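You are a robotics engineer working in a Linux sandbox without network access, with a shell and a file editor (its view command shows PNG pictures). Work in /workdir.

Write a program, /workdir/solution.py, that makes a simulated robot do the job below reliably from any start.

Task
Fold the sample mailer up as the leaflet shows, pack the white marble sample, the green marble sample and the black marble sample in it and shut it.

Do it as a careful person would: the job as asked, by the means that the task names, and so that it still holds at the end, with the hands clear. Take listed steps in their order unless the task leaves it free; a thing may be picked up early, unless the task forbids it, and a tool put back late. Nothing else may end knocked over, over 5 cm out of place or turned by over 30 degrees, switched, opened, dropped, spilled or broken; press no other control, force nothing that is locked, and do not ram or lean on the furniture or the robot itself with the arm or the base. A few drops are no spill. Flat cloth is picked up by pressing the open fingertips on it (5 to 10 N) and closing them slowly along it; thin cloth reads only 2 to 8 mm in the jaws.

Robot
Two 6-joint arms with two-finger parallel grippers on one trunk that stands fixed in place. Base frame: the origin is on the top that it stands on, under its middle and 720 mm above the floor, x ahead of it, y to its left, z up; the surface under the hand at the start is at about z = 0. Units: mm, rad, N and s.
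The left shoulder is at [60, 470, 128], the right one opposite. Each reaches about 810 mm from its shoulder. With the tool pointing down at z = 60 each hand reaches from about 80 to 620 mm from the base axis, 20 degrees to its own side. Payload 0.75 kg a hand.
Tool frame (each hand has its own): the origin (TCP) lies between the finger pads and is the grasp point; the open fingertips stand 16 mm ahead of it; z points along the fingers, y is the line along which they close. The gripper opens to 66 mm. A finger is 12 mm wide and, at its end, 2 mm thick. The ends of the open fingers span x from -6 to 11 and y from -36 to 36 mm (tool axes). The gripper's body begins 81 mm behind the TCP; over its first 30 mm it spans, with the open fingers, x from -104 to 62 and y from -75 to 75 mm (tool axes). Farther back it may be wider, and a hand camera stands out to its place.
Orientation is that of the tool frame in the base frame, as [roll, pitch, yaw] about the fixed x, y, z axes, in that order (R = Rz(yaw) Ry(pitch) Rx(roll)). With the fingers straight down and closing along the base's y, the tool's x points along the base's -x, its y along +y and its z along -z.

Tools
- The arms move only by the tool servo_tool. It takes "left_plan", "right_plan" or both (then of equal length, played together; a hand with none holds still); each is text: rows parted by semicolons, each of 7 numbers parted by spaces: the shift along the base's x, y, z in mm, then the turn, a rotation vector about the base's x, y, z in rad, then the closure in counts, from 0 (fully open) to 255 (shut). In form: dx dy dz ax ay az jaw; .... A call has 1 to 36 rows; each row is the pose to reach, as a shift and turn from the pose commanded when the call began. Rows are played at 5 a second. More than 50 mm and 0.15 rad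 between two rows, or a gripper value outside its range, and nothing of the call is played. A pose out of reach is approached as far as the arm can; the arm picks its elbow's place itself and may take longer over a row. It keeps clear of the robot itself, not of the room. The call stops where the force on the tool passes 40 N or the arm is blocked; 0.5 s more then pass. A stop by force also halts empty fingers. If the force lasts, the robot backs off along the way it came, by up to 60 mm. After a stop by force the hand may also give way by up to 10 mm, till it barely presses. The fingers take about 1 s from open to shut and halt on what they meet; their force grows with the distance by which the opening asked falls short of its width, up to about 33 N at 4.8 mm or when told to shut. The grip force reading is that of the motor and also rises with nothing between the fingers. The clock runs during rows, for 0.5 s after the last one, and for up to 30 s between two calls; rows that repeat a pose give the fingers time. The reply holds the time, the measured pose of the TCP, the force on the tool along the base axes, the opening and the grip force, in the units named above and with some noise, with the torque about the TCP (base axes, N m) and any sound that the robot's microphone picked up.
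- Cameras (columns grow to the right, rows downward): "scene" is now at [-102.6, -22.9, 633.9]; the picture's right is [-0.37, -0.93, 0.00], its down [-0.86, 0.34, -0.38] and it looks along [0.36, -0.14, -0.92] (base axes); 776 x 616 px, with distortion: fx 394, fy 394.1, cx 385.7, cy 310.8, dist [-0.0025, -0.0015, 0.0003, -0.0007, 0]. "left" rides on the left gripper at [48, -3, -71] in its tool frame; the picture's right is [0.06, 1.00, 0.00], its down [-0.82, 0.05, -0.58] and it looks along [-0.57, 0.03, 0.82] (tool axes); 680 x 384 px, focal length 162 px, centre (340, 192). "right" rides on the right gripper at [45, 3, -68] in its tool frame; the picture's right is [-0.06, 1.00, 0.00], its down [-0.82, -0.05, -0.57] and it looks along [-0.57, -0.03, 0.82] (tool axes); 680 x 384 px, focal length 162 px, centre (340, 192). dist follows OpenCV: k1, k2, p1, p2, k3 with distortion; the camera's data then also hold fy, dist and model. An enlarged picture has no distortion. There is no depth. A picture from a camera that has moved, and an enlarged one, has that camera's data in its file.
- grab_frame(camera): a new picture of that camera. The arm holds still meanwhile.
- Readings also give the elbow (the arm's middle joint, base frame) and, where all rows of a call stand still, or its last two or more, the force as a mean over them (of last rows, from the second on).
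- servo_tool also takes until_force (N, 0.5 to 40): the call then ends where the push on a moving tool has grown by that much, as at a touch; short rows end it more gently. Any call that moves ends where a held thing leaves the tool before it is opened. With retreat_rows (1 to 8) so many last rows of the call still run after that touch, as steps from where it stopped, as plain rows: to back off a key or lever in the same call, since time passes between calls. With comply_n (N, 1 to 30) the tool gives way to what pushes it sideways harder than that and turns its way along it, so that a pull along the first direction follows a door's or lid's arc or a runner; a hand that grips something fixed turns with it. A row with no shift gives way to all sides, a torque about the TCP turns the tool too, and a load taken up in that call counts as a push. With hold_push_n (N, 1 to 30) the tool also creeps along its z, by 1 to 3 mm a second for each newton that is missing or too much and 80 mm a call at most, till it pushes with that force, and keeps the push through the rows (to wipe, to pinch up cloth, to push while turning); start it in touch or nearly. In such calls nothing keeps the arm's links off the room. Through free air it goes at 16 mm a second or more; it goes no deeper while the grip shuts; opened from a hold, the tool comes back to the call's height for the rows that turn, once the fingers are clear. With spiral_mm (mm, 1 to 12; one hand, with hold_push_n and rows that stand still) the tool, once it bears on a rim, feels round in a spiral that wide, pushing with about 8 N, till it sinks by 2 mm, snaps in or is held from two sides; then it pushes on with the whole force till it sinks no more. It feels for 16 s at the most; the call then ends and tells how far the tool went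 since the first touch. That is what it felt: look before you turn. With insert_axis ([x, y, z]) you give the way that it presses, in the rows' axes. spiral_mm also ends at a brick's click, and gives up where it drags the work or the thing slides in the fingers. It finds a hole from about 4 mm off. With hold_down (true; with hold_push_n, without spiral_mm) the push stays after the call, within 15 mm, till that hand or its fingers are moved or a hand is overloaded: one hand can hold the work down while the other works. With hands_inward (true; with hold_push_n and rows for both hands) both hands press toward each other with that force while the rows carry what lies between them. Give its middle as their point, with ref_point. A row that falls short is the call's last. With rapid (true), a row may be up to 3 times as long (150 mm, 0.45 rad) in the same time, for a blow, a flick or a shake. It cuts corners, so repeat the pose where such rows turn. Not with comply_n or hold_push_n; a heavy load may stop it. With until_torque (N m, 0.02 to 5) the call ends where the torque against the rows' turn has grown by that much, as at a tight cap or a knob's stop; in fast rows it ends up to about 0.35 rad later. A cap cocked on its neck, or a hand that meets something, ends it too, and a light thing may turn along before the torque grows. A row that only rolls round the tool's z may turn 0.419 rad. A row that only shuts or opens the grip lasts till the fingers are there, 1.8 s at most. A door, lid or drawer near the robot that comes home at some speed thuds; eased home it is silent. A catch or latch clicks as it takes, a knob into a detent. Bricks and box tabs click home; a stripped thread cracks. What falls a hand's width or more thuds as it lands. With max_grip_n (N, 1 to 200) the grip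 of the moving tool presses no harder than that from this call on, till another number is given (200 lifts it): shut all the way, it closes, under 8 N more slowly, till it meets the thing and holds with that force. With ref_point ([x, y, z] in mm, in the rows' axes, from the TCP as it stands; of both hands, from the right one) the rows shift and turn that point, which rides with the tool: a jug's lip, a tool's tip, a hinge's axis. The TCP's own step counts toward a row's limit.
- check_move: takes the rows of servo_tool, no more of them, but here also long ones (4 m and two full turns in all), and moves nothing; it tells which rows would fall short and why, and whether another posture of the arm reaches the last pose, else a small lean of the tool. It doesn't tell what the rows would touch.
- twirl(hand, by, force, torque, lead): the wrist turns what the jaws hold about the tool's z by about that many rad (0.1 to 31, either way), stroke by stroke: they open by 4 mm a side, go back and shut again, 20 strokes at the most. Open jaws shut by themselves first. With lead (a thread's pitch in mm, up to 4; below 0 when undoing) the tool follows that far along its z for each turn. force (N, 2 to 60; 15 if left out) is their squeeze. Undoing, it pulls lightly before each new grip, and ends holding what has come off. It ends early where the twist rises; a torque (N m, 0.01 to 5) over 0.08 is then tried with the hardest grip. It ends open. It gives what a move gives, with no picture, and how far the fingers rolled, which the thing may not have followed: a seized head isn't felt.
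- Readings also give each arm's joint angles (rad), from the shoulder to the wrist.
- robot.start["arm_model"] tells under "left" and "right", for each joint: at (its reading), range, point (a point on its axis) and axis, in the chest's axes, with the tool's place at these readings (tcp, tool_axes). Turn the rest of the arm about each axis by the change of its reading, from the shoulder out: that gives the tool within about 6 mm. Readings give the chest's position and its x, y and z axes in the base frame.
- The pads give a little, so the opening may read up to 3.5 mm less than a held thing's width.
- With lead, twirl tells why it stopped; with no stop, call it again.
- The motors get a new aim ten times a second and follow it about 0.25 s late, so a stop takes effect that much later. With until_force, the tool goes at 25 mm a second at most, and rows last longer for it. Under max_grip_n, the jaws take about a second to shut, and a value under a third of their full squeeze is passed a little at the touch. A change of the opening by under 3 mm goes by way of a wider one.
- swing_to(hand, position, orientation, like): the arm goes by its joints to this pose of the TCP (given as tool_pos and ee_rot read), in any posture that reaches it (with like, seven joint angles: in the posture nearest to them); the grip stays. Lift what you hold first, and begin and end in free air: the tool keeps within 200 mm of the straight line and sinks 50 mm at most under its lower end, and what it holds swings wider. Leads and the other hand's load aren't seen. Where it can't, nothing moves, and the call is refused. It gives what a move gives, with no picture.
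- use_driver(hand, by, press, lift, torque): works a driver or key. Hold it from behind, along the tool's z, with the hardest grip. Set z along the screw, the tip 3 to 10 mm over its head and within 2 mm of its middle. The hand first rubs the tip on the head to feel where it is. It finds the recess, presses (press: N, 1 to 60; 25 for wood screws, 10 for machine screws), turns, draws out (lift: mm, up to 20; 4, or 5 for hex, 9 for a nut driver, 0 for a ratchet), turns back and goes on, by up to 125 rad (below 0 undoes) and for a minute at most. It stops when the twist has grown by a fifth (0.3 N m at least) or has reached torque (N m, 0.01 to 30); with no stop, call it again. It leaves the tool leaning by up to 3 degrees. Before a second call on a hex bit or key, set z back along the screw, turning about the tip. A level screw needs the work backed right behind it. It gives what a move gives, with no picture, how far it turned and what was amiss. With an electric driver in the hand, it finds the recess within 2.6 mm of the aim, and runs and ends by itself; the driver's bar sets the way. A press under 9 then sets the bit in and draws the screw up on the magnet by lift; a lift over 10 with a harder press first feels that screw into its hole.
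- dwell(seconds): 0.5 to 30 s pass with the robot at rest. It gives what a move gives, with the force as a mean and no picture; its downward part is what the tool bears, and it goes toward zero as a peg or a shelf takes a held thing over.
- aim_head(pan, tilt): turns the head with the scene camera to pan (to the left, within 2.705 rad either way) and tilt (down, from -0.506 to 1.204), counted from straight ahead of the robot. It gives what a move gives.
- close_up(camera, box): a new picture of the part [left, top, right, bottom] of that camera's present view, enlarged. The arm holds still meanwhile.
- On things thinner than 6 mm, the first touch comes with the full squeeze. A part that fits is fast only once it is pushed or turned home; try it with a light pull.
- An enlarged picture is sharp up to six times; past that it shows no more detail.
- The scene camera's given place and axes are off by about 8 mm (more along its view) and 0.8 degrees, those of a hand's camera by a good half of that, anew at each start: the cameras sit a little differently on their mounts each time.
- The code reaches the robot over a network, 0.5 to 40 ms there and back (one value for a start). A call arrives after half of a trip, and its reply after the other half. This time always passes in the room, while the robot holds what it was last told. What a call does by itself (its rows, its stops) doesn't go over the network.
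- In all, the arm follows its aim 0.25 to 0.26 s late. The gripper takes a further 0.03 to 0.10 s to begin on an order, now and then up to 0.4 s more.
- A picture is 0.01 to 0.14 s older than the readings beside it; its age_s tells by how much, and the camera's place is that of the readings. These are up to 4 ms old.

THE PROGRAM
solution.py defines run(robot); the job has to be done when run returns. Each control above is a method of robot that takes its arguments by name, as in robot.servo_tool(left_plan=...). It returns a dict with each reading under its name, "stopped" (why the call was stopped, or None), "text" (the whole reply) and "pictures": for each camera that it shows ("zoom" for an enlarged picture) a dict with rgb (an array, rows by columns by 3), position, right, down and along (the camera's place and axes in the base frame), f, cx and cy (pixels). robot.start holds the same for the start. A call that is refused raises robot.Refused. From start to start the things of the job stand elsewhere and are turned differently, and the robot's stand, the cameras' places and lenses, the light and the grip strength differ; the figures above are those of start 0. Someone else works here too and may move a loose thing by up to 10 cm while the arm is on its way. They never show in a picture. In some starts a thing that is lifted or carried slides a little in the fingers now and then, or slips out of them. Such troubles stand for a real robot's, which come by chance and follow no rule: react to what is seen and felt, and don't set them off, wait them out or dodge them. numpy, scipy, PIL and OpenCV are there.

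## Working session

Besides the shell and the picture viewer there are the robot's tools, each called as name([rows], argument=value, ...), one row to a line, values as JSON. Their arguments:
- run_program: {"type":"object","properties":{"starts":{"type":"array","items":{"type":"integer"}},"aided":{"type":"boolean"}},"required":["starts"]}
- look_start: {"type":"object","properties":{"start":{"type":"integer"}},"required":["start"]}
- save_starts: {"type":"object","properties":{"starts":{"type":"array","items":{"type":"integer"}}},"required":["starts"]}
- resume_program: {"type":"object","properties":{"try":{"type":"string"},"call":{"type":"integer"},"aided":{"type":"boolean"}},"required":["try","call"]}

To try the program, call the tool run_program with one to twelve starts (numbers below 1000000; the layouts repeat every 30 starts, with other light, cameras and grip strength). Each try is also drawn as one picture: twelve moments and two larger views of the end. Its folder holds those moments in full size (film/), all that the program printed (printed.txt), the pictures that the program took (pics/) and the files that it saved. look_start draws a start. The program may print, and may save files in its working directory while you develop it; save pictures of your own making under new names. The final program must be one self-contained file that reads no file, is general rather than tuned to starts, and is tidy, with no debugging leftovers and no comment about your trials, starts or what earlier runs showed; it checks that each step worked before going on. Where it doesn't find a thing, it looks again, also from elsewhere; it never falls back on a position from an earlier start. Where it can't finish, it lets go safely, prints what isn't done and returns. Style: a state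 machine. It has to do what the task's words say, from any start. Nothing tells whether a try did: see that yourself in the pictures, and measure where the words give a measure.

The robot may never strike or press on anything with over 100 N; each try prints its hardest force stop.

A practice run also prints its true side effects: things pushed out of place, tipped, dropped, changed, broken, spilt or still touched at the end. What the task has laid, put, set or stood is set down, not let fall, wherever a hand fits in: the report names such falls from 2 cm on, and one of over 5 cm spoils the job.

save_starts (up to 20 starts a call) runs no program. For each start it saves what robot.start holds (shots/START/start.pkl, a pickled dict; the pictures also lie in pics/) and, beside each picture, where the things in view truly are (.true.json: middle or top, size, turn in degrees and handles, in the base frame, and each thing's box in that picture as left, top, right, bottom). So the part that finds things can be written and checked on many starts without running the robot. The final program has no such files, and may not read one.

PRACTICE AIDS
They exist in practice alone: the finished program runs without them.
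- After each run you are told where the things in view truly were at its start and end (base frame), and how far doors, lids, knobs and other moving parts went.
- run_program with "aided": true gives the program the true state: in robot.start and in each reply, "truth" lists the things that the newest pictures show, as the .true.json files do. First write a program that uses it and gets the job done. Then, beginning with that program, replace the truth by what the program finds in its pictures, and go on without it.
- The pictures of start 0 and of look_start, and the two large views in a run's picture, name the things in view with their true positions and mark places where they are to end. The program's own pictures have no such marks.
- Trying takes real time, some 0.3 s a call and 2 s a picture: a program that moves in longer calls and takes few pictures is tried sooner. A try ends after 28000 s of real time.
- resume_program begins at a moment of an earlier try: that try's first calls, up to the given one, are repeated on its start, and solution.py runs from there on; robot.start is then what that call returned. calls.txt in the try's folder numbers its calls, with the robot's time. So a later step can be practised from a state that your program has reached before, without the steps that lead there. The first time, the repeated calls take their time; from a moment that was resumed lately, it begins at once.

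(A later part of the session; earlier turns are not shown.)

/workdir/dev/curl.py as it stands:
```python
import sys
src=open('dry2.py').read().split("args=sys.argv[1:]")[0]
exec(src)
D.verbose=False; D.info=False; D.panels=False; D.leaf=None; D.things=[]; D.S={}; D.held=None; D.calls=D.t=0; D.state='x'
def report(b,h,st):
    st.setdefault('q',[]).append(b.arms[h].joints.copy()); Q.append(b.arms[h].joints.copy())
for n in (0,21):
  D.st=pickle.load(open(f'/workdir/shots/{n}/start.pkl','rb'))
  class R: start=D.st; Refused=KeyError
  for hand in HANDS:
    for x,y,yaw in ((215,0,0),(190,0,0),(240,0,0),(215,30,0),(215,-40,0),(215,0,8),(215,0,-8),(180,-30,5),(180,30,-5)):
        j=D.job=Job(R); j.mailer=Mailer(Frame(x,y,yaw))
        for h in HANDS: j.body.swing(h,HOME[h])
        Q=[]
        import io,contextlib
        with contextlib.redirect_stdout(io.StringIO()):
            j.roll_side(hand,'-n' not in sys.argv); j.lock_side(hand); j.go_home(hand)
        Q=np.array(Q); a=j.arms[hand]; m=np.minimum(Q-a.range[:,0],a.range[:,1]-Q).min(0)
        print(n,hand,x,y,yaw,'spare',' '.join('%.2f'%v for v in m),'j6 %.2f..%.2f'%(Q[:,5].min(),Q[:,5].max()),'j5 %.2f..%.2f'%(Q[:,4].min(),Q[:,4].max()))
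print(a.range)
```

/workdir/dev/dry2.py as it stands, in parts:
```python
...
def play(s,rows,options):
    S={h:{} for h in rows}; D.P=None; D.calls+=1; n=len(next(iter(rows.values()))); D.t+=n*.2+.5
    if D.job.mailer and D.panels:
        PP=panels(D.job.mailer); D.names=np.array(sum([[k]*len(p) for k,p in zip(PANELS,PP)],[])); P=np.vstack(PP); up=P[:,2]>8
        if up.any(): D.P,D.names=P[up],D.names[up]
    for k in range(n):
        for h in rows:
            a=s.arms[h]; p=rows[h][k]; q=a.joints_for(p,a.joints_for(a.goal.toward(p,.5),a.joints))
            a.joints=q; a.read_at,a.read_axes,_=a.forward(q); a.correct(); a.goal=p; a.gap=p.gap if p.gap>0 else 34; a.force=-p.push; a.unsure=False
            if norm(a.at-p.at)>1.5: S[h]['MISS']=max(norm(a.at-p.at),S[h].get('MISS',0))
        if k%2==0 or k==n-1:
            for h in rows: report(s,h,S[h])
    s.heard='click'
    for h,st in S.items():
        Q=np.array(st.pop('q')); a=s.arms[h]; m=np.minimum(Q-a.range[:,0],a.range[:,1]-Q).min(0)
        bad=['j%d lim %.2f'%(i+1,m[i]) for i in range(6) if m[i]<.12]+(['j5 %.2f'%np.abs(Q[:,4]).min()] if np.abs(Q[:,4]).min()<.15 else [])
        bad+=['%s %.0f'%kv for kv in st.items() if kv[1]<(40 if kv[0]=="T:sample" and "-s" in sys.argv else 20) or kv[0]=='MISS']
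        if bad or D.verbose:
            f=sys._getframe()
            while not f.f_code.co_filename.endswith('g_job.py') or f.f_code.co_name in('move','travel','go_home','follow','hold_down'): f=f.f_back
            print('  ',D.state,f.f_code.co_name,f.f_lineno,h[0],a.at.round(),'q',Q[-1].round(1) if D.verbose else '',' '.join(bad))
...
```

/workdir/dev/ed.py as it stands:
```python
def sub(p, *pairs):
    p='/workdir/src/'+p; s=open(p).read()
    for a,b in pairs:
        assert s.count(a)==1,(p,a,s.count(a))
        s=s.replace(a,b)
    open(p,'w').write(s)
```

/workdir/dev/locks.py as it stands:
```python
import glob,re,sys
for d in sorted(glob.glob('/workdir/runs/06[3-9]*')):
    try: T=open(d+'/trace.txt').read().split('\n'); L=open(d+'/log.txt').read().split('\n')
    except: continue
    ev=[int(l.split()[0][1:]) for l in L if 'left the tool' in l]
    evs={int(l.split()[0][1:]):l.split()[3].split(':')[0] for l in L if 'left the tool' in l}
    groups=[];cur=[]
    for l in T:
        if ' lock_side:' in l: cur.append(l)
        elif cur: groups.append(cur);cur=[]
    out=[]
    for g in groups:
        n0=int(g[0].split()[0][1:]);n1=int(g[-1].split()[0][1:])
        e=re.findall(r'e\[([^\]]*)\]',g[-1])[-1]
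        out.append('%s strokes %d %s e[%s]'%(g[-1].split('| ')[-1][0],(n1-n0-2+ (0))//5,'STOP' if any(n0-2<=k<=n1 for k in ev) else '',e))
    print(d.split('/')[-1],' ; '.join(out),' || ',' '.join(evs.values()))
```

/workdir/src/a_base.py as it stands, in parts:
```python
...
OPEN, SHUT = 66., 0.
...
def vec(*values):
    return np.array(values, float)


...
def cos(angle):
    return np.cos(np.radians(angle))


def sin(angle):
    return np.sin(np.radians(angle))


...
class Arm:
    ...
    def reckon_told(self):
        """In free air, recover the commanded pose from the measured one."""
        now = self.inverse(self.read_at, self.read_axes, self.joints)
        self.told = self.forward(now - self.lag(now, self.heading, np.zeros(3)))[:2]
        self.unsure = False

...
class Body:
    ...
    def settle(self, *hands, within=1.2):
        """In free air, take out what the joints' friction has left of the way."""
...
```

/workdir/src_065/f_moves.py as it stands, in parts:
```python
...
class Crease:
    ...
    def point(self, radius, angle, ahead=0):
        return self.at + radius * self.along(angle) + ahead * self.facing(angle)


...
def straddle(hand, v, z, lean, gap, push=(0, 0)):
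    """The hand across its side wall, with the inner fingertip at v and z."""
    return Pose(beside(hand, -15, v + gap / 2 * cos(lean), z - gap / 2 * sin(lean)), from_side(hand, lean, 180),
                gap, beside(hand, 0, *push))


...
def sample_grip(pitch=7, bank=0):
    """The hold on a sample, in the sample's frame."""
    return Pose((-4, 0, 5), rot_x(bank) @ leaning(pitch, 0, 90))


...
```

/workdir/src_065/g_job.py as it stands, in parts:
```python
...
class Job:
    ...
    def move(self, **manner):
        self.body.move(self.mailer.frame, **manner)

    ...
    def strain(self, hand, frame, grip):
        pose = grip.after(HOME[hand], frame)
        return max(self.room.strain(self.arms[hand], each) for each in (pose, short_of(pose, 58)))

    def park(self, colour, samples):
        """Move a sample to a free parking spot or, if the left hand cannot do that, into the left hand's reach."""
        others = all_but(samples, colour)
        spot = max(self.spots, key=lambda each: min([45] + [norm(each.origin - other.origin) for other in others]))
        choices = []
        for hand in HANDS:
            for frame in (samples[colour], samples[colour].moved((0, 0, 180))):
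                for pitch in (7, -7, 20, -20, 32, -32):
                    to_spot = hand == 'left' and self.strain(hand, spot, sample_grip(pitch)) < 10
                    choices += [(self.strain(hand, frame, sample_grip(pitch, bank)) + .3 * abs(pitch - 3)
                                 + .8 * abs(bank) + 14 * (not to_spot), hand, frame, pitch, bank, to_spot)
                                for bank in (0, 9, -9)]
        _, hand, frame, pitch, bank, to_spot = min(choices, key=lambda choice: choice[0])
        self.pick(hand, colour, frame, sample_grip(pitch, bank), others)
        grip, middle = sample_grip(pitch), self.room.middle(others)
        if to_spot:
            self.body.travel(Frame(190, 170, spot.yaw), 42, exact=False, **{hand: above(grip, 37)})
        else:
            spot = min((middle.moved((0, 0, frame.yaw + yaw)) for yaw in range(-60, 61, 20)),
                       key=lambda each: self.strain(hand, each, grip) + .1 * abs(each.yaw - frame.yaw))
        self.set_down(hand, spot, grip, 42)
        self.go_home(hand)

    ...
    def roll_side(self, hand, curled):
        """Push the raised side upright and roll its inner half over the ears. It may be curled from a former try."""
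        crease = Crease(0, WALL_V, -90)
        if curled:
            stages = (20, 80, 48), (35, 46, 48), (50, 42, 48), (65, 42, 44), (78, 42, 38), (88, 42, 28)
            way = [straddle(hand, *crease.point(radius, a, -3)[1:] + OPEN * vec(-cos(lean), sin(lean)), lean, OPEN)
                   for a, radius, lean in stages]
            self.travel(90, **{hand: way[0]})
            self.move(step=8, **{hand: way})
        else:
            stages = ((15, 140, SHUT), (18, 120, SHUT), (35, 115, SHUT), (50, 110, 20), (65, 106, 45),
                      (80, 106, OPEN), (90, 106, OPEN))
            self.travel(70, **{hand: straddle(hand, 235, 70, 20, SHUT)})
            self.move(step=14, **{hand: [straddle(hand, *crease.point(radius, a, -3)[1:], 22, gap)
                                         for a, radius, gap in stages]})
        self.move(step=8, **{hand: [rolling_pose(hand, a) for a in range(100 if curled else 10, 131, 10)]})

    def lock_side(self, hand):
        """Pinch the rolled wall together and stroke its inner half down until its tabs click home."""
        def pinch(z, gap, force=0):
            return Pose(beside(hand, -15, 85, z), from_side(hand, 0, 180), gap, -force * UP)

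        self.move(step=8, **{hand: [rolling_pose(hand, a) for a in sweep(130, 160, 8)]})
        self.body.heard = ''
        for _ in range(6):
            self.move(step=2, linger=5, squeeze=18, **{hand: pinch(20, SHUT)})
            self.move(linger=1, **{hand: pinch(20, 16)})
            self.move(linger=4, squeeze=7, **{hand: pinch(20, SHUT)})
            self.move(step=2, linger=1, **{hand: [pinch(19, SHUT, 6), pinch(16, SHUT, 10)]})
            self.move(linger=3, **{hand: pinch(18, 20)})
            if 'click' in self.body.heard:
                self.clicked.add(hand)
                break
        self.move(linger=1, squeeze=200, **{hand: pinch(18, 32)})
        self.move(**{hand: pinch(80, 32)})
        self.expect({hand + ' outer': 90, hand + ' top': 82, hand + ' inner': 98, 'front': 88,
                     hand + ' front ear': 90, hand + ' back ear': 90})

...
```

```bash
cd /workdir/dev && PYTHONPATH=. python3 - <<'E'
from ed import sub
sub('g_job.py',
("""                    to_spot = hand == 'left' and self.strain(hand, spot, sample_grip(pitch)) < 10
""","""                    clear_of_mount = pitch > -10
                    to_spot = hand == 'left' and clear_of_mount and self.strain(hand, spot, sample_grip(pitch)) < 10
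"""),
("""            stages = (20, 80, 48), (35, 46, 48), (50, 42, 48), (65, 42, 44), (78, 42, 38), (88, 42, 28)
            way = [straddle(hand, *crease.point(radius, a, -3)[1:] + OPEN * vec(-cos(lean), sin(lean)), lean, OPEN)
                   for a, radius, lean in stages]
""","""            way = [straddle(hand, *crease.point(radius, a, -3)[1:] + OPEN * vec(-cos(27), sin(27)), 27, OPEN)
                   for a, radius in ((36, 80), (42, 54), (55, 52), (65, 50), (78, 46), (88, 42))]
"""),
("""        for _ in range(6):
            self.move(step=2, linger=5, squeeze=18,""","""        for _ in range(10):
            self.move(step=2, linger=5, squeeze=18,"""),
("""                self.clicked.add(hand)
                break
""","""                self.clicked.add(hand)
                break
            self.body.settle(hand, within=5)
"""))
E
sed -i "s/while not f.f_code.co_filename.endswith('g_job.py') or/while f.f_back and not f.f_code.co_filename.endswith('g_job.py') or f.f_back and/" dry2.py; python3 curl.py | head -18 | cut -c1-100; python3 dry2.py -i to=clear_table 2>&1 | grep -c pick;  python3 dry2.py to=clear_table 2>&1 | grep -v "^start" | cut -c1-120 | head -20
```

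```text
0 left 215 0 0 spare 1.83 0.88 0.83 2.62 0.61 0.64 j6 -2.41..0.39 j5 0.53..1.59
0 left 190 0 0 spare 1.77 0.90 0.80 2.67 0.61 0.75 j6 -2.30..0.39 j5 0.50..1.59
0 left 240 0 0 spare 1.88 0.85 0.86 2.59 0.61 0.55 j6 -2.50..0.39 j5 0.56..1.59
0 left 215 30 0 spare 1.85 0.96 0.76 2.58 0.61 0.56 j6 -2.50..0.39 j5 0.53..1.59
0 left 215 -40 0 spare 1.80 0.77 0.88 2.67 0.61 0.75 j6 -2.31..0.39 j5 0.54..1.59
0 left 215 0 8 spare 1.80 0.88 0.81 2.80 0.61 1.01 j6 -2.04..0.39 j5 0.46..1.59
0 left 215 0 -8 spare 1.85 0.87 0.87 2.53 0.61 0.36 j6 -2.69..0.39 j5 0.62..1.59
0 left 180 -30 5 spare 1.71 0.83 0.83 2.85 0.61 1.12 j6 -1.94..0.39 j5 0.47..1.59
0 left 180 30 -5 spare 1.79 0.98 0.73 2.56 0.61 0.51 j6 -2.55..0.39 j5 0.53..1.59
0 right 215 0 0 spare 1.83 0.88 0.84 2.62 0.56 0.64 j6 -2.41..0.22 j5 0.53..1.64
0 right 190 0 0 spare 1.77 0.90 0.80 2.67 0.56 0.75 j6 -2.30..0.22 j5 0.50..1.64
0 right 240 0 0 spare 1.88 0.85 0.89 2.59 0.56 0.55 j6 -2.50..0.22 j5 0.56..1.64
0 right 215 30 0 spare 1.80 0.80 0.92 2.66 0.56 0.72 j6 -2.33..0.22 j5 0.54..1.64
0 right 215 -40 0 spare 1.86 0.98 0.73 2.57 0.56 0.53 j6 -2.53..0.22 j5 0.53..1.64
0 right 215 0 8 spare 1.85 0.87 0.90 2.53 0.56 0.36 j6 -2.69..0.22 j5 0.62..1.64
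0 right 215 0 -8 spare 1.80 0.88 0.81 2.80 0.56 1.01 j6 -2.04..0.22 j5 0.46..1.64
0 right 180 -30 5 spare 1.79 0.98 0.73 2.56 0.56 0.51 j6 -2.54..0.22 j5 0.53..1.64
0 right 180 30 -5 spare 1.71 0.83 0.86 2.85 0.56 1.12 j6 -1.94..0.22 j5 0.46..1.64
101
   clear_table pick 167 l [354. -48.   7.] q  leaflet 16
   clear_table pick 169 l [354. -48.  11.] q  leaflet 16
```

```bash
cd /workdir/dev && PYTHONPATH=. python3 - <<'E'
from ed import sub
sub('g_job.py',
("""            self.body.settle(hand, within=5)
""","""            if self.arms[hand].unsure:
                self.arms[hand].reckon_told()
"""))
E
cat > r1.py <<'E'
RESUME = ('066_start141', 550); STOP = 'pack'
WATCH = {'roll_side': (['zoom'], 'row rwt riw low lwt liw')}
E
cd ..; ./mk dbg2.py r1.py
```

```text
(no output)
```

resume_program(try="066_start141", call=550, aided=true)

```text
start 141: the program ran to its end; ended at 1040 s after 80 calls; force stops 0; side effects: none; picture: runs/068_start141/film.png
truly, at the start (base frame, mm): sample mailer middle [117.0, -240.0, 2.0], turned -100.0 degrees; marble sample middle [357.0, -85.0, 8.0], turned -18.0 degrees; sample mailer inside top [121.0, -241.0, 3.0], turned -100.0 degrees; marble sample middle [98.0, 36.0, 8.0], turned 167.0 degrees; marble sample middle [240.0, -90.0, 8.0], turned 0.0 degrees; tumbler barrel middle [415.0, 425.0, 50.0], turned -90.0 degrees; thumb nut middle [395.0, 315.0, 8.0], turned 90.0 degrees; barrel lid middle [295.0, 315.0, 13.0], turned -90.0 degrees; tumbler frame middle [365.0, 663.0, 48.0], turned -90.0 degrees; leaflet middle [628.0, 640.0, 133.0], turned -90.0 degrees; sample mailer right lid wing middle [267.0, -368.0, 2.0], turned to 0.0 degrees (shut 90.0, open 0.0); bearing block middle [240.0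, 705.0, 14.0], turned -98.0 degrees; sample mailer right back ear middle [180.0, -364.0, 2.0], turned to 0.0 degrees (shut 90.0, open 0.0); sample mailer lid middle [284.0, -271.0, 2.0], turned to -0.0 degrees (shut 90.0, open 0.0); sample mailer tuck flap middle [363.0, -286.0, 2.0], turned to -0.0 degrees (shut 90.0, open 0.0); sample mailer back wall middle [202.0, -256.0, 2.0], turned to -0.0 degrees (shut 90.0, open 0.0)
truly, at the end (base frame, mm): sample mailer middle [214.0, 0.0, 2.0], turned -89.0 degrees; marble sample middle [58.0, 267.0, 8.0], turned 95.0 degrees; sample mailer inside top [218.0, 0.0, 3.0], turned -89.0 degrees; marble sample middle [-2.0, 269.0, 8.0], turned 95.0 degrees; marble sample middle [122.0, 265.0, 8.0], turned 94.0 degrees; barrel lid middle [295.0, 315.0, 13.0], turned -90.0 degrees; tumbler barrel middle [415.0, 425.0, 50.0], turned -90.0 degrees; bearing block middle [240.0, 585.0, 14.0], turned -93.0 degrees; thumb nut middle [395.0, 315.0, 8.0], turned 90.0 degrees; bearing block middle [240.0, 645.0, 14.0], turned -80.0 degrees; sample mailer left lid wing middle [281.0, 99.0, 115.0], turned to 0.3 degrees (shut 90.0, open 0.0); sample mailer right lid wing middle [283.0, -98.0, 115.0], turned to 0.3 degrees (shut 90.0, open 0.0); sample mailer left wall top middle [214.0, 85.0, 60.0], turned to 80.9 degrees (shut 90.0, open 0.0); sample mailer left outer wall middle [214.0, 88.0, 31.0], turned to 89.6 degrees (shut 90.0, open 0.0); bearing block middle [240.0, 705.0, 14.0], turned -98.0 degrees; sample mailer left back ear middle [248.0, 85.0, 32.0], turned to 89.5 degrees (shut 90.0, open 0.0)
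truly, parts that move: sample mailer right lid wing turns from 90 (shut) to 0 (open) degrees: 0 at the start, 0 to 0.4 on the way, 0.3 at the end; sample mailer right back ear turns from 90 (shut) to 0 (open) degrees: 0 at the start, -20.8 to 132.5 on the way, 89.5 at the end; sample mailer lid turns from 90 (shut) to 0 (open) degrees: -0 at the start, -0.5 to 7.4 on the way, -0.2 at the end; sample mailer tuck flap turns from 90 (shut) to 0 (open) degrees: -0 at the start, -4.5 to 30.2 on the way, 3.3 at the end; sample mailer back wall turns from 90 (shut) to 0 (open) degrees: -0 at the start, -0.1 to 145.5 on the way, 84.3 at the end; sample mailer right wall top turns from 90 (shut) to 0 (open) degrees: 0 at the start, -0.3 to 98.8 on the way, 81.5 at the end; sample mailer right outer wall turns from 90 (shut) to 0 (open) degrees: -0 at the start, -0.1 to 90.6 on the way, 89.5 at the end; sample mailer left lid wing turns from 90 (shut) to 0 (open) degrees: 0 at the start, 0 to 0.4 on the way, 0.3 at the end
```

```bash
cd /workdir && cut -c1-150 runs/068_start141/log.txt | grep -v "  true"; python3 dev/locks.py | tail -1; ls runs/068_start141/pics | grep png | tail -14 | tr '\n' ' '
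```

```text
#550 t0 STATE side_walls cpu 1
#551 t0   look (220.7 -4.0 -0.4) bare 0 b=80 lo=-1 lt=1 li=1 ro=43 rt=56 ri=56
#558 t911   look (213.6 -2.5 0.4) bare 0 b=86 ro=44
#560 t913   look (213.8 -2.8 0.7) bare 0 b=89 ro=44
#566 t926    w roll_side 1686 row=85 rwt=58 riw=54 | r F[-1. -4.  0.] g65.8
#568 t927    w roll_side 1693 row=82 rwt=53 riw=76 | r F[-1. -1.  3.] g47.8
#580 t947 !! lock_side:1705<side_walls:1609 heard: click, click
#588 t963 STATE side_walls cpu 4
#589 t963   look (215.5 -2.0 0.7) bare 0 b=85 lo=-2 lt=1 li=1 ro=89
#610 t1006    w roll_side 1691 row=90 rwt=81 low=86 lwt=4 liw=3 | l F[-0.  3. -0.] g66.0
#612 t1010    w roll_side 1693 row=90 rwt=81 low=88 lwt=92 liw=34 | l F[-1.  3.  4.] g48.2
#622 t1026 !! lock_side:1706<side_walls:1603 heard: click, click
#629 t1040 STATE side_walls cpu 5
#630 t1040   look (219.3 -2.4 0.0) bare 0 b=84 lo=90 ro=89
#630 t1040 END cpu 6
#630 t1040 [('(58.0 267.0 95.0)', 8.0, 0, (np.float64(-151.0), np.float64(270.0))), ('(-2.0 269.0 95.0)', 8.0, 0, (np.float64(-211.0), np.float64(273.
068_start141 r strokes 1  e[ 0.6 -0.6  2.5] ; l strokes 2  e[-2.1  0.9  0.1]  ||  
606_zoom.png 613_zoom.png 615_zoom.png 622_zoom.png 624_zoom.png 645_zoom.png 667_zoom.png 669_zoom.png 688_zoom.png 
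```

```bash
cd /workdir && ./mk && cat src/c_cameras.py src/d_seeing.py
```

```text
# ---------------------------------------------------------------- pictures

class View:
    """A picture with the lens and the place of its camera."""

    def __init__(self, picture, at=None, axes=None):
        self.picture, self.rgb = picture, picture['rgb']
        self.at = vec(*picture['position']) if at is None else at
        if axes is None:
            axes = Rotation.from_matrix(np.array([picture['right'], picture['down'], picture['along']]).T).as_matrix()
        self.axes = axes
        self.focal = vec(picture['f'], picture.get('fy', picture['f']))
        self.centre = vec(picture['cx'], picture['cy'])

    def pixels(self, points):
        seen = (np.asarray(points, float) - self.at) @ self.axes
        flat = seen[..., :2] / np.maximum(seen[..., 2:], 1e-3)
        if self.picture.get('dist') is not None:
            k1, k2, p1, p2, k3 = self.picture['dist']
            a, b, r = flat[..., :1], flat[..., 1:], np.minimum((flat ** 2).sum(-1, keepdims=True), 2.5)
            flat = flat * (1 + k1 * r + k2 * r ** 2 + k3 * r ** 3) + np.concatenate(
                [2 * p1 * a * b + p2 * (r + 2 * a * a), p1 * (r + 2 * b * b) + 2 * p2 * a * b], -1)
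        return flat * self.focal + self.centre

    def inside(self, pixels, margin=3):
        return ((pixels > margin) & (pixels < vec(*self.rgb.shape[1::-1]) - margin)).all(-1)

    def moved(self, step):
        """The same picture from a camera shifted (mm) and turned (mrad) by the step."""
        return View(self.picture, self.at + step[:3], turn(step[3:] * 1e-3) @ self.axes)

    def carried(self, old, new):
        """The same picture from a camera that stands to the new frame as this one does to the old."""
        return View(self.picture, new.world(old.local(self.at)), new.axes @ old.axes.T @ self.axes)


def sample(image, pixels):
    """The image's values at the pixels."""
    pixels = np.asarray(pixels, np.float32)
    grid = pixels.reshape(-1, pixels.shape[-2], 2) - .5
    values = cv2.remap(image, grid[..., 0], grid[..., 1], cv2.INTER_LINEAR, borderMode=cv2.BORDER_REPLICATE)
    return values.reshape(pixels.shape[:-1] + image.shape[2:])


def cardness(rgb):
    """High on the card, lower on the wooden table."""
    colours = rgb.astype(np.float32)
    return cv2.GaussianBlur(1.3 * colours[..., 1] - colours[..., 2], (0, 0), .7)


def edge_normals(view, points, normals, tangents):
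    """Where edge points lie in the picture, with the edges' directions and outward normals there."""
    pixels = view.pixels(points)
    along = view.pixels(points + .5 * tangents) - pixels
    along /= np.linalg.norm(along, axis=1)[:, None] + 1e-9
    across = np.c_[along[:, 1], -along[:, 0]]
    across *= np.sign(((view.pixels(points + .5 * normals) - pixels) * across).sum(1) + 1e-12)[:, None]
    return pixels, along, across


def peaks(response, offsets, reach):
    """For each row, the offset and the height of the strongest response near the middle."""
    best = np.clip((response * np.exp(-.5 * (offsets / (.9 * reach)) ** 2)).argmax(1), 1, len(offsets) - 2)
    before, top, after = (response[np.arange(len(best)), best + k] for k in (-1, 0, 1))
    fine = np.clip(.5 * (before - after) / np.minimum(before - 2 * top + after, -1e-6), -1, 1)
    return offsets[best] + .5 * fine, top


def place_camera(view, blank, reaches=(22, 12, 6, 3, 2, 2)):
    """Fit a camera's place to the flat blank's edges. Returns the view and how many edge points agree."""
    points, normals = blank.world(FLAT_EDGES[0]), FLAT_EDGES[1] @ blank.axes.T
    image = cardness(view.rgb)
    bright = view.rgb.max(-1)
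    hidden = cv2.dilate((bright < .42 * np.percentile(bright, 90)).astype(np.uint8), np.ones((5, 5))).astype(np.float32)
    for reach in reaches:
        pixels, along, across = edge_normals(view, points, normals, np.cross(normals, [0, 0, 1.]))
        offsets = np.arange(-reach - 1, reach + 1.01, .5)
        line = pixels[:, None] + offsets[:, None] * across[:, None]
        profile = sum(sample(image, line + k * along[:, None]) for k in (-1, 0, 1)) / 3
        offset, height = peaks(profile[:, :-4] - profile[:, 4:], offsets[2:-2], reach)
        found = pixels + offset[:, None] * across
        good = (view.inside(pixels) & ((points - view.at) @ view.axes[:, 2] > 20) & (height > 5)
                & (sample(hidden, found) < .01))
        if good.sum() < 20:
            return view, 0
        for k in range(6):
            now = view.pixels(points[good])
            miss = ((found[good] - now) * across[good]).sum(1)
            slopes = np.stack([((view.moved(.01 * unit).pixels(points[good]) - now) * across[good]).sum(1) / .01
                               for unit in np.eye(6)], 1)
            scale = max(.35, reach / 4 * .75 ** k)
            weighted = slopes.T / (1 + (miss / scale) ** 2) ** (2 if k else 1)
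            view = view.moved(np.linalg.solve(weighted @ slopes + 1e-3 * scale ** 2 * np.eye(6), weighted @ miss))
    return view, int((np.abs(miss) < .7).sum())


def level_camera(view, blank, reaches):
    """Fit height and tilt of the camera, and the blank's place, taking the camera's x, y and heading as given."""
    fitted, agree = place_camera(view, blank, reaches)
    yaw = np.degrees(turn_of(view.axes @ fitted.axes.T)[2])
    old, new = Frame(*fitted.at[:2]), Frame(*view.at[:2], yaw)
    return fitted.carried(old, new), Frame(*new.world(old.local(blank.origin))[:2], blank.yaw + yaw), agree


def hand_view(arm, picture):
    """A hand camera's picture at the camera's calibrated place."""
    given = View(picture)
    at, axes = (given.at - arm.read_at) @ arm.read_axes, arm.read_axes.T @ given.axes
    return View(picture, arm.at + arm.axes @ (at + arm.mount[:3] - vec(0, 0, TIP_AHEAD)),
                arm.axes @ turn(arm.mount[3:]) @ axes)


def sighting(arm, given, fitted):
    """The linear equations that one located picture gives for joint errors, arm shift and camera mount."""
    at, axes, jacobian = arm.forward(arm.joints)
    jacobian[:3] += np.cross(jacobian[3:].T, given.at - at).T
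    zero = np.zeros((3, 3))
    slopes = np.hstack([jacobian, np.vstack([np.eye(3), zero]), np.block([[axes, zero], [zero, axes]])])
    weights = vec(1, 1, 1, 200, 200, 200)
    return slopes * weights[:, None], np.r_[fitted.at - given.at, turn_of(fitted.axes @ given.axes.T)] * weights


def calibrate(arm, sightings):
    """Solve the sightings for the arm's errors. Returns the typical miss in mm."""
    slopes, seen = (np.concatenate(part) for part in zip(*sightings))
    spread = vec(.02, .02, .02, .03, .03, .03, 10, 10, 1.5, 3, 3, 3, .006, .006, .006)
    weights = np.ones(len(seen))
    for _ in range(6):
        weighted = slopes.T * weights
        errors = np.linalg.solve(weighted @ slopes + np.diag(.5 / spread ** 2), weighted @ seen)
        miss = seen - slopes @ errors
        weights = 1 / (1 + (miss / 1.2) ** 2)
    arm.joint_error, arm.shift, arm.mount = errors[:6], errors[6:9], errors[9:]
    arm.correct()
    return 1.48 * float(np.median(np.abs(miss)))


# ---------------------------------------------------------------- finding things

def on_table(eye, points):
    """Where the lines from the eye through the points meet the table."""
    return eye[:2] + (points[..., :2] - eye[:2]) / np.maximum(1 - points[..., 2:] / eye[2], .05)


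class Chart:
    """A picture laid out on the table's plane, with x along its rows and y down its columns."""

    def __init__(self, view, low, high, scale, wood=None):
        self.eye, self.low, self.scale = view.at, vec(*low), scale
        x, y = np.meshgrid(*(np.arange(a, b, scale) for a, b in zip(low, high)))
        self.places = np.dstack([x, y, 0 * x])
        pixels = view.pixels(self.places)
        self.seen = view.inside(pixels, 1) & ((self.places - view.at) @ view.axes[:, 2] > 10)
        self.rgb = sample(view.rgb.astype(np.float32), pixels)
        red, green, blue = cv2.split(cv2.GaussianBlur(np.log(self.rgb + 4), (0, 0), .8))
        tints = np.dstack([red - blue, green - (red + blue) / 2, red])
        self.wood = self.wood_among(tints[self.seen]) if wood is None else wood
        self.warmth, self.greenness, self.light = np.moveaxis(tints - self.wood, 2, 0).astype(np.float32)

    @staticmethod
    def wood_among(tints):
        """The commonest warm tint."""
        warm = tints[tints[:, 0] > np.percentile(tints[:, 0], 90) - .25]
        wood = np.median(warm[warm[:, 1] < np.median(warm[:, 1])], 0)
        for _ in range(4):
            wood = np.median(warm[(np.abs(warm - wood)[:, :2] < (.09, .035)).all(1)], 0)
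        return wood

    def greyness(self):
        """From -1 on wood and card to 1 on grey, black, white or green things."""
        return np.clip((-self.warmth - .15) / .07 + np.maximum(-self.light - .5, 0) / .12, -1, 1) * self.seen

    def card(self):
        """From -1 on wood and on white things to 1 on card; 0 where the robot or a dark thing hides the table."""
        card = np.clip((.15 * self.warmth + self.greenness - .029) / .017, -1, 1)
        grey = np.clip(self.greyness(), 0, 1)
        return (card * (1 - grey) - grey * (self.light > .15)).astype(np.float32) * self.seen

    def cells(self, points):
        """Where the points show in the chart."""
        return (on_table(self.eye, points) - self.low) / self.scale

    def cover(self, solids):
        """The part of the chart that convex solids cover."""
        mask = np.zeros(self.seen.shape, np.uint8)
        for corners in solids:
            cv2.fillConvexPoly(mask, cv2.convexHull(np.round(16 * self.cells(corners)).astype(np.int32)), 1, shift=4)
        return mask

    def total(self, evidence, solids):
        """The evidence summed over what the solids cover, in square millimetres."""
        mask = self.cover(solids)
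        return cv2.mean(evidence, mask)[0] * cv2.countNonZero(mask) * self.scale ** 2

    def sweep(self, evidence, solids, about):
        """For each cell, the evidence summed over what the solids would cover if `about` were moved there."""
        mask = self.cover(solids)
        anchor = np.round(self.cells(about)).astype(int)
        left, top, width, height = cv2.boundingRect(np.vstack([cv2.findNonZero(mask)[:, 0], anchor]).astype(np.int32))
        kernel = mask[top:top + height, left:left + width].astype(np.float32)
        return self.scale ** 2 * cv2.filter2D(evidence, -1, kernel, anchor=(anchor - (left, top)).tolist(),
                                              borderType=cv2.BORDER_CONSTANT)


def climb(score, spread, rounds):
    """The step from zero at which the score is highest, found by an evolution strategy."""
    random = np.random.default_rng(0)
    step, scatter = np.zeros(len(spread)), np.diag(np.square(spread, dtype=float))
    for _ in range(rounds):
        tries = random.multivariate_normal(np.zeros(len(step)), scatter, 14)
        tries = np.vstack([tries, -tries])
        best = tries[np.argsort([-score(step + each) for each in tries])[:7]]
        step, scatter = step + best.mean(0), .68 * scatter + .32 * best.T @ best / len(best)
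    return step


def search_mailer(chart, mailer, yaws):
    """The mailer, folded as it is, at the place in the whole chart that it fits best."""
    evidence, middle = chart.card(), chart.places.mean((0, 1))
    best = -np.inf, None
    for yaw in yaws:
        sums = chart.sweep(evidence, Mailer(Frame(*middle[:2], yaw), mailer.angles).solids(), middle)
        cell = np.unravel_index(sums.argmax(), sums.shape)
        best = max(best, (sums[cell], Frame(*chart.places[cell][:2], yaw)), key=lambda found: found[0])
    return Mailer(best[1], mailer.angles)


def fit_mailer(chart, mailer, creases, spread=3.):
    """Fit the mailer's place and its creases, each named with the angles between which it may stand.

    Returns the mailer and the area of it that lies where the chart shows bare table.
    """
    evidence, names = chart.card(), list(creases)

    def score(step):
        return chart.total(evidence, mailer.changed(names, step).solids()) - 1.5 * np.abs(step[3:]).sum()

    for rounds in (10, 26):
        for k, (name, (low, high)) in enumerate(creases.items()):
            steps = np.outer(np.r_[0, np.arange(low, high + 1, 4) - mailer.angles[name]], np.eye(3 + len(names))[3 + k])
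            mailer = mailer.changed(names, max(steps, key=score))
        mailer = mailer.changed(names, climb(score, [spread, spread, spread / 3] + [2.5] * len(names), rounds))
        spread = 1.5
    bare = (cv2.GaussianBlur(evidence, (0, 0), 1.5) < -.5) & (chart.greyness() < 0) & (chart.cover(mailer.solids()) > 0)
    return mailer, cv2.countNonZero(cv2.erode(bare.astype(np.uint8), np.ones((3, 3)))) * chart.scale ** 2


def colour_of(chart, frame):
    """Which of the three samples lies at the frame."""
    mask = chart.cover([frame.world(SAMPLE * (.92, .85, 1))]) > 0
    if np.percentile(chart.greenness[mask], 65) > .085:
        return 'green'
    return 'white' if np.percentile(chart.light[mask], 30) > -.25 else 'black'


def find_samples(chart, count, doubt=0):
    """The things in the chart that have a sample's outline, best first, each as (fit, colour, frame).

    The fit is 1 for a grey outline with clear table all round it, and 0 where the two look alike.
    `doubt` is by how much the camera's height may be off.
    """
    evidence, middle = chart.greyness() + ~chart.seen * np.float32(.5), chart.places.mean((0, 1))
    halo = SAMPLE * (42 / 35, 24.5 / 17.5, 1)

    def contrast(measure, frame, lift=0):
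        solids = [[frame.world(solid) + lift * UP] for solid in (SAMPLE, halo)]
        inner, outer = map(measure, solids)
        area, whole = (chart.cover(solid).sum() * chart.scale ** 2 + 1e-6 for solid in solids)
        return (inner / area - (outer - inner) / (whole - area + 1e-6)) / 2

    def fit(frame, step):
        return contrast(lambda solids: chart.total(evidence, solids), frame.moved(step), step[3]) - (step[3] / 70) ** 2

    yaws = np.arange(0, 180, 12)
    fits = np.array([contrast(lambda solids: chart.sweep(evidence, solids, middle), Frame(*middle[:2], yaw))
                     for yaw in yaws])
    best, found = fits.max(0), []
    for _ in range(count):
        cell = np.unravel_index(best.argmax(), best.shape)
        if best[cell] < .35:
            break
        best[np.linalg.norm(chart.places - chart.places[cell], axis=2) < 38] = 0
        frame = Frame(*chart.places[cell][:2], yaws[fits[:, cell[0], cell[1]].argmax()])
        step = climb(lambda each: fit(frame, each), [3, 3, 5, doubt], 14 + doubt)
        found.append((fit(frame, step), colour_of(chart, frame.moved(step)), frame.moved(step)))
    return sorted(found, key=lambda each: -each[0])


class Eyes:
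    """The cameras, with what has been learnt about the scene camera's mount."""
    PANS, TILT = (0, -.35, .35), 1.1
    TABLE = (-200, -640), (620, 440)

    def __init__(self, body):
        self.body, self.shift, self.twist = body, np.zeros(3), np.eye(3)
        self.view = self.wood = self.pan = None

    def scene_view(self, picture):
        given = View(picture)
        return View(picture, given.at + given.axes @ self.shift, given.axes @ self.twist)

    def overview(self, pan=0):
        """A chart of the whole table."""
        if pan != self.pan:
            self.body.call('aim_head', pan=pan, tilt=self.TILT)
        self.pan, self.view = pan, self.scene_view(self.body.picture('scene'))
        chart = Chart(self.view, *self.TABLE, 4)
        self.wood = chart.wood
        return chart

    def close_view(self, points, pan=0):
        """An enlarged picture of the part of the scene in which the points lie."""
        if pan != self.pan:
            self.overview(pan)
        size, pixels = vec(*self.view.rgb.shape[1::-1]) - 1, self.view.pixels(points)
        half = size * min(.5, (np.ptp(pixels, axis=0) / size).max() / 2 + .015)
        middle = np.clip((pixels.min(0) + pixels.max(0)) / 2, half, size - half)
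        reply = self.body.call('close_up', camera='scene', box=[int(x) for x in (*(middle - half), *(middle + half))])
        return self.scene_view(reply['pictures']['zoom'])

    def close_chart(self, points, scale, pan=0):
        view = self.close_view(points, pan)
        flat = on_table(view.at, points)
        return Chart(view, flat.min(0) - 10, flat.max(0) + 10, scale, self.wood)

    def hand_chart(self, hand, points, scale):
        view = hand_view(self.body.arms[hand], self.body.picture(hand))
        flat = on_table(view.at, points)
        return Chart(view, flat.min(0), flat.max(0), scale)

    def level(self, blank):
        """Learn the scene camera's height and tilt from the flat blank. Returns its place, if its edges show."""
        view = self.close_view(blank.world(slab(1.1 * OUTLINE, CARD)))
        fitted, blank, agree = level_camera(view, blank, (22, 12, 6, 3, 2, 2))
        if agree < 100:
            return None
        self.twist = View(view.picture).axes.T @ fitted.axes
        self.adopt(fitted.at - view.at)
        return blank

    def adopt(self, shift):
        """Take the scene camera to be so far from where it was thought to be."""
        self.shift = self.shift + shift @ View(self.view.picture).axes
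        self.view = self.scene_view(self.view.picture)

    def grey_area(self, corners):
        """How many square millimetres within the corners show marble rather than card or wood."""
        chart = self.close_chart(corners, 1.5)
        return chart.total((chart.warmth < -.12).astype(np.float32), [corners])

    def samples(self, colours):
        """Where the samples of these colours lie. Those not seen at once are sought with the head turned."""
        found = {}
        for pan in self.PANS:
            for fit, colour, frame in find_samples(self.close_chart(block(-70, 600, -300, 380), 2, pan), 10):
                if fit > .68 and colour in colours and -35 < frame.x < 565 and -260 < frame.y < 335:
                    found.setdefault(colour, frame)
            if len(found) == len(colours):
                return found
        raise Failed('the %s sample is not to be seen' % ' and the '.join(set(colours) - set(found)))
```

```bash
cd /workdir && sed -n 40,200p src/b_shape.py; sed -n 86,120p src/e_room.py; cat src/f_moves.py; python3 -m pyflakes solution.py 2>&1 | head; awk 'length>120' solution.py | wc -l; grep -n "open(\|pickle\|truth\|#" solution.py | grep -v "# ---"
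```

```text
    points, normals = [], []
    for a, b in zip(polygon, following):
        length = norm(b - a)
        if length >= shortest:
            along, count = (b - a) / length, max(1, int((length - 3) / spacing))
            points += [a + along * (1.5 + (k + .5) / count * (length - 3)) for k in range(count)]
            normals += [sense * vec(along[1], -along[0])] * count
    return np.array(points), np.array(normals)


def flat_edges():
    """Points and normals of the edges at which the flat blank shows against the table."""
    points, normals = rim(OUTLINE, 4)
    seen = (np.abs(np.abs(points[:, 0]) - 58.8) > 2) | (np.abs(points[:, 1]) > 140)
    parts = [(points[seen], normals[seen])] + [rim(slot, 4, 4, -1) for slot in SLOTS]
    points, normals = (np.vstack(part) for part in zip(*parts))
    return np.c_[points, np.full(len(points), CARD)], np.c_[normals, np.zeros(len(points))]


FLAT_EDGES = flat_edges()


def panel_table():
    """For each panel: its parent, a point of its crease, the way it points when flat, and its outline."""
    panels = {
        'base': (None, (0, 0), (1, 0), both_v([(WALL_U, WALL_V), (-WALL_U, WALL_V)])),
        'front': ('base', (-WALL_U, 0), (-1, 0), both_v([(-WALL_U, 85.8), (FRONT_U, 85.8)])),
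        'back': ('base', (WALL_U, 0), (1, 0), both_v([(LID_U, 85.8), (WALL_U, 85.8)])),
        'lid': ('back', (LID_U, 0), (1, 0), both_v([(TUCK_U, 77.8), (LID_U, 77.8)])),
        'tuck': ('lid', (TUCK_U, 0), (1, 0), both_v(TUCK))}
    for hand, side in SIDE.items():
        for name, parent, crease, outline in (
                ('front ear', 'front', EAR_V, mirror_u(EAR)), ('back ear', 'back', EAR_V, EAR),
                ('wing', 'lid', WING_V, WING),
                ('outer', 'base', WALL_V, [(58, WALL_V), (58, TOP_V), (-58, TOP_V), (-58, WALL_V)]),
                ('top', hand + ' outer', TOP_V, [(54, TOP_V), (54, INNER_V), (-54, INNER_V), (-54, TOP_V)]),
                ('inner', hand + ' top', INNER_V, INNER[:2] + mirror_u(INNER[:2]))):
            panels[hand + ' ' + name] = parent, (0, side * crease), (0, side), [(u, side * v) for u, v in outline]
    return panels


def slab(outline, height):
    return np.array([(u, v, z) for u, v in outline for z in (0, height)], float)


def block(low_u, high_u, low_v, high_v, height=0):
    return slab([(low_u, low_v), (low_u, high_v), (high_u, high_v), (high_u, low_v)], height)


PANELS = panel_table()
SLABS = {name: slab(panel[3], CARD) for name, panel in PANELS.items()}
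SAMPLE = block(-35, 35, -17.5, 17.5, 16)
SAMPLE_RIM = slab(rim(SAMPLE[::2, :2], 4)[0], 0)[::2]


class Mailer:
    """The mailer's place and the angles of its creases."""

    def __init__(self, frame, angles=None):
        self.frame, self.angles = frame, dict(angles or dict.fromkeys(list(PANELS)[1:], 0.))

    def solids(self):
        """The corners of each panel in the table's frame."""
        placed = {'base': (self.frame.axes, self.frame.origin)}
        for name, angle in self.angles.items():
            parent, crease, way, _ = PANELS[name]
            axes, offset = placed[parent]
            step, pivot = turn(np.radians(angle) * vec(way[1], -way[0], 0)), vec(*crease, CARD / 2)
            placed[name] = axes @ step, axes @ (pivot - step @ pivot) + offset
        return [SLABS[name] @ axes.T + offset for name, (axes, offset) in placed.items()]

    def changed(self, names, step):
        """The mailer moved by the step's first three values, with the named creases turned by the others."""
        turned = {name: self.angles[name] + change for name, change in zip(names, step[3:])}
        return Mailer(self.frame.moved(step[:3]), {**self.angles, **turned})
            length = sum(60 + norm(a.step_to(b) * (1, 1, 2)) for a, b in legs)
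            return 10 * self.crowding(swept) + 5 * turned_alone + length

        ways = [[start, goal]] + [[start, Frame(x, y, start.yaw + share * start.step_to(goal)[2]), goal]
                                  for x in range(60, 261, 40) for y in range(-170, 1, 40) for share in (0, .35, .7)
                                  if not start.near(Frame(x, y), 35) or share]
        return min(ways, key=cost)[1]


def between(start, goal, steps):
    return [start.moved(share * start.step_to(goal)) for share in np.linspace(0, 1, steps + 1)]


def grips_for(arms, start, goal):
    """Where on the flat blank each hand should press to slide it: two hands if they can, else the right one."""
    ways = np.array([frame.world(GRIPS) for frame in between(start, goal, 4)])[..., :2]
    usable = {}
    for hand, arm in arms.items():
        shoulder = arm.points[0][:2]
        reach = np.linalg.norm(ways - shoulder, axis=-1)
        nearest = np.clip((shoulder - ways) @ shoulder / reach ** 2, 0, 1)[..., None] * (ways - shoulder) + shoulder
        usable[hand] = np.flatnonzero(((reach > 230) & (reach < 570) & (np.linalg.norm(nearest, axis=-1) > 105)
                                       & (np.linalg.norm(ways, axis=-1) > 135) & (ways[..., 0] > -30)).all(0))
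    lefts, rights = (ways[..., 1][:, usable[hand]] for hand in HANDS)
    apart = (lefts[:, :, None] - rights[:, None, :]).min(0)
    if (apart > 190).any():
        left, right = np.unravel_index(np.where(apart > 190, np.abs(apart - 260), np.inf).argmin(), apart.shape)
        return {'left': GRIPS[usable['left'][left]], 'right': GRIPS[usable['right'][right]]}
    central = [grip for grip in GRIPS[usable['right']] if norm(grip - (40, 0, 0)) < 130]
    return {'right': min(central, key=lambda grip: norm(grip - (40, 0, 0)))} if central else {}


# ---------------------------------------------------------------- poses at the mailer

HOME = {'left': Pose((230, 400, 200), DOWN), 'right': Pose((280, -420, 230), DOWN)}
RIM_Z, LID_LENGTH, LID_AT = 59.5, TUCK_U - LID_U, 59.


def from_side(hand, lean, roll, toward=-90):
    """Axes of a hand that leans in from its own side of the mailer; the right hand mirrors the left."""
    return leaning(lean, toward, roll) if hand == 'left' else leaning(lean, -toward, 180 - roll)


def beside(hand, u, v, z):
    """A point on the hand's own side of the mailer."""
    return vec(u, SIDE[hand] * v, z)


def sweep(first, last, steps):
    return np.linspace(first, last, steps + 1)[1:]


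class Crease:
    """A crease seen along its length. Its panel folds from flat toward the heading `inward`."""

    def __init__(self, u, v, inward, z=CARD / 2):
        self.at, self.inward = vec(u, v, z), vec(cos(inward), sin(inward), 0)

    def along(self, angle):
        return UP * sin(angle) - self.inward * cos(angle)

    def facing(self, angle):
        return UP * cos(angle) + self.inward * sin(angle)

    def point(self, radius, angle, ahead=0):
        return self.at + radius * self.along(angle) + ahead * self.facing(angle)


class Lever:
    """One hand's lower fingertip on arcs about a crease. The other hand, if it presses down, braces against it."""

    def __init__(self, body, frame, hand, crease, axes, gap=OPEN, brace=.5):
        self.body, self.frame, self.hand, self.crease = body, frame, hand, crease
        self.axes, self.gap, self.brace, self.offset = axes, gap, brace, np.zeros(3)

    def pose(self, radius, angle, inward=0, onward=0, ahead=0):
        """The fingertip at a place on the arc, pushing toward the crease and onward round it."""
        upper = self.axes[:, 1] * np.sign(self.axes[2, 1])
        return Pose(self.crease.point(radius, angle, ahead) + self.gap / 2 * upper + self.offset, self.axes,
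                    self.gap, onward * self.crease.facing(angle) - inward * self.crease.along(angle))

    def follow(self, places, **manner):
        paths = {self.hand: [self.pose(*place) for place in places]}
        holder = self.body.arms[OTHER[self.hand]].goal
        if self.brace and holder.push[2] < 0:
            paths[OTHER[self.hand]] = [Pose(push=holder.push[2] * UP - self.brace * pose.push * (1, 1, 0))
                                       for pose in paths[self.hand]]
        self.body.move(self.frame, **paths, **manner)

    def pry_up(self, length, force, radius, angle):
        """Catch the flat panel's edge and lift it, then slip under the panel and raise it to the angle."""
        self.body.travel(self.frame, 60, **{self.hand: self.pose(length + 3.5, 0, ahead=14)})
        self.body.move(self.frame, step=5, **{self.hand: self.pose(length + 3.5, 0, ahead=2)})
        self.body.touch_down(self.hand)
        self.offset = (self.body.arms[self.hand].at - self.pose(length, 0).at) * UP
        self.follow([(length + 3.5, 0, 4, -3.5), (length, 0, force, -4), (length, 0, force, -2)], step=2, linger=1)
        self.follow([(length, a, force, 3 * min(a / 14, 1)) for a in sweep(0, 32, 12)], step=4)
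        self.follow([(length, 32), (length + 10, 32), (length + 12, 8), (length + 10, 1, 0, -1)], step=8)
        self.follow([(length + 5, 1, 0, -1), (length - 7, 2)], step=4)
        self.body.press(OTHER[self.hand], 12)
        self.follow([(np.interp(a, (0, 40), (length - 7, radius)), a, 2 * max(0, 1 - a / 60),
                      np.interp(a, (0, 14, 30, 60), (0, 2, 2, .8))) for a in sweep(0, angle, angle // 6)], step=6)


def ear_pose(hand, end, angle, force=0):
    """The shut fingertips behind an ear that stands at the angle. `end` is -1 at the front and 1 at the back."""
    along, behind = beside(hand, -end * sin(angle), cos(angle), 0), beside(hand, end * cos(angle), sin(angle), 0)
    radius = np.interp(angle, (0, 90, 140), (34, 42, 32 if end > 0 else 40))
    axes = from_side(hand, 50, 0, np.interp(angle, (0, 60), (-98, -86))) if end > 0 else from_side(hand, 41, 160, -98)
    crease = beside(hand, end * WALL_U, EAR_V, 29 if end > 0 else 18)
    return Pose(crease + radius * along + (3.5 + 4 * abs(cos(angle))) * behind, axes, SHUT, -force * behind)


def front_wall_pose(hand, inward=0, gap=SHUT):
    """The fingers on both faces of the front wall."""
    return Pose(beside(hand, inward - WALL_U, 48, 34), from_side(hand, 16, 90), gap)


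def straddle(hand, v, z, lean, gap, push=(0, 0)):
    """The hand across its side wall, with the inner fingertip at v and z."""
    return Pose(beside(hand, -15, v + gap / 2 * cos(lean), z - gap / 2 * sin(lean)), from_side(hand, lean, 180),
                gap, beside(hand, 0, *push))


def rolling_pose(hand, angle):
    """The inner finger on the side wall's inner half, turned so far from upright; the outer finger backs the wall."""
    radius, behind = np.interp(angle, (0, 90, 180), (47, 41, 42)), np.interp(angle, (0, 90), (3, 1.5))
    v = np.interp(angle, (0, 90), (WALL_V, WALL_V - 7)) - radius * sin(angle) + behind * cos(angle)
    lean = np.interp(angle, (90, 150, 160), (22, 4, 0))
    return straddle(hand, v, RIM_Z + radius * cos(angle) + behind * sin(angle), lean,
                    min(OPEN, (np.interp(angle, (120, 160), (96, 94)) - v) / cos(lean)),
                    (-2 * cos(angle) * (angle < 90), -2 * sin(angle) * (angle < 130)))


def wing_pose(hand, angle, gap):
    """The fingers on both faces of a wing of the upright lid."""
    return Pose(beside(hand, LID_AT - 27 * sin(angle), WING_V + 27 * cos(angle), 122),
                from_side(hand, 30, -90, angle - 90), gap)


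def fork_pose(hand, u, v, gap):
    """The fingers on both faces of the upright lid, from its side."""
    return Pose(beside(hand, u, v, 118), from_side(hand, 60, 90), gap)


def closing_lean(lid):
    return np.interp(lid, (20, 70), (0, 28))


def closing_pose(hand, lid, tuck, radius, slack=0):
    """One fingertip on the lid and the other on the tuck flap, so far from the crease between them."""
    hinge = Crease(WALL_U + 2, SIDE[hand] * 8, 180, RIM_Z)
    edge = Crease(*hinge.point(LID_LENGTH, 90 + lid)[:2], 180, hinge.point(LID_LENGTH, 90 + lid)[2])
    on_tuck, lean = edge.point(radius, 90 + lid + tuck, -1.5), closing_lean(lid)
    across, normal = vec(cos(lean), 0, sin(lean)), -hinge.facing(90 + lid)
    gap = ((edge.at - on_tuck) @ normal + 1.5) / (across @ normal) + slack
    return Pose(on_tuck + gap / 2 * across, rot_y(-lean) @ from_side(hand, 20, -90), gap)


def pressing_pose(z, force=0):
    """The right hand's rear fingertip on the lowered lid; the other is out in front of the mailer."""
    return Pose((-53, -8, z), from_side('right', 20, -90), OPEN, -force * UP)


def nudging_pose(side, u, v, z):
    """The shut fingers in the mailer, leaning away from a side wall."""
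    return Pose((u, side * v, z), rot_x(24 * side) @ sample_grip().axes, SHUT)


def opening_for(frame, others):
    """How wide the fingers may stand round the sample at the frame without meeting the other samples."""
    points = [frame.local(point) for other in others for point in other.world(SAMPLE_RIM)]
    return float(np.clip(2 * (min([99] + [abs(v) for u, v, _ in points if abs(u) < 20]) - 11), 46, 58))


def sample_grip(pitch=7, bank=0):
    """The hold on a sample, in the sample's frame."""
    return Pose((-4, 0, 5), rot_x(bank) @ leaning(pitch, 0, 90))


def above(pose, height):
    return Pose(pose.at + height * UP, pose.axes, pose.gap)


def short_of(pose, distance):
    return Pose(pose.at - distance * pose.axes[:, 2], pose.axes, pose.gap)
python3.13: No module named pyflakes
0
```

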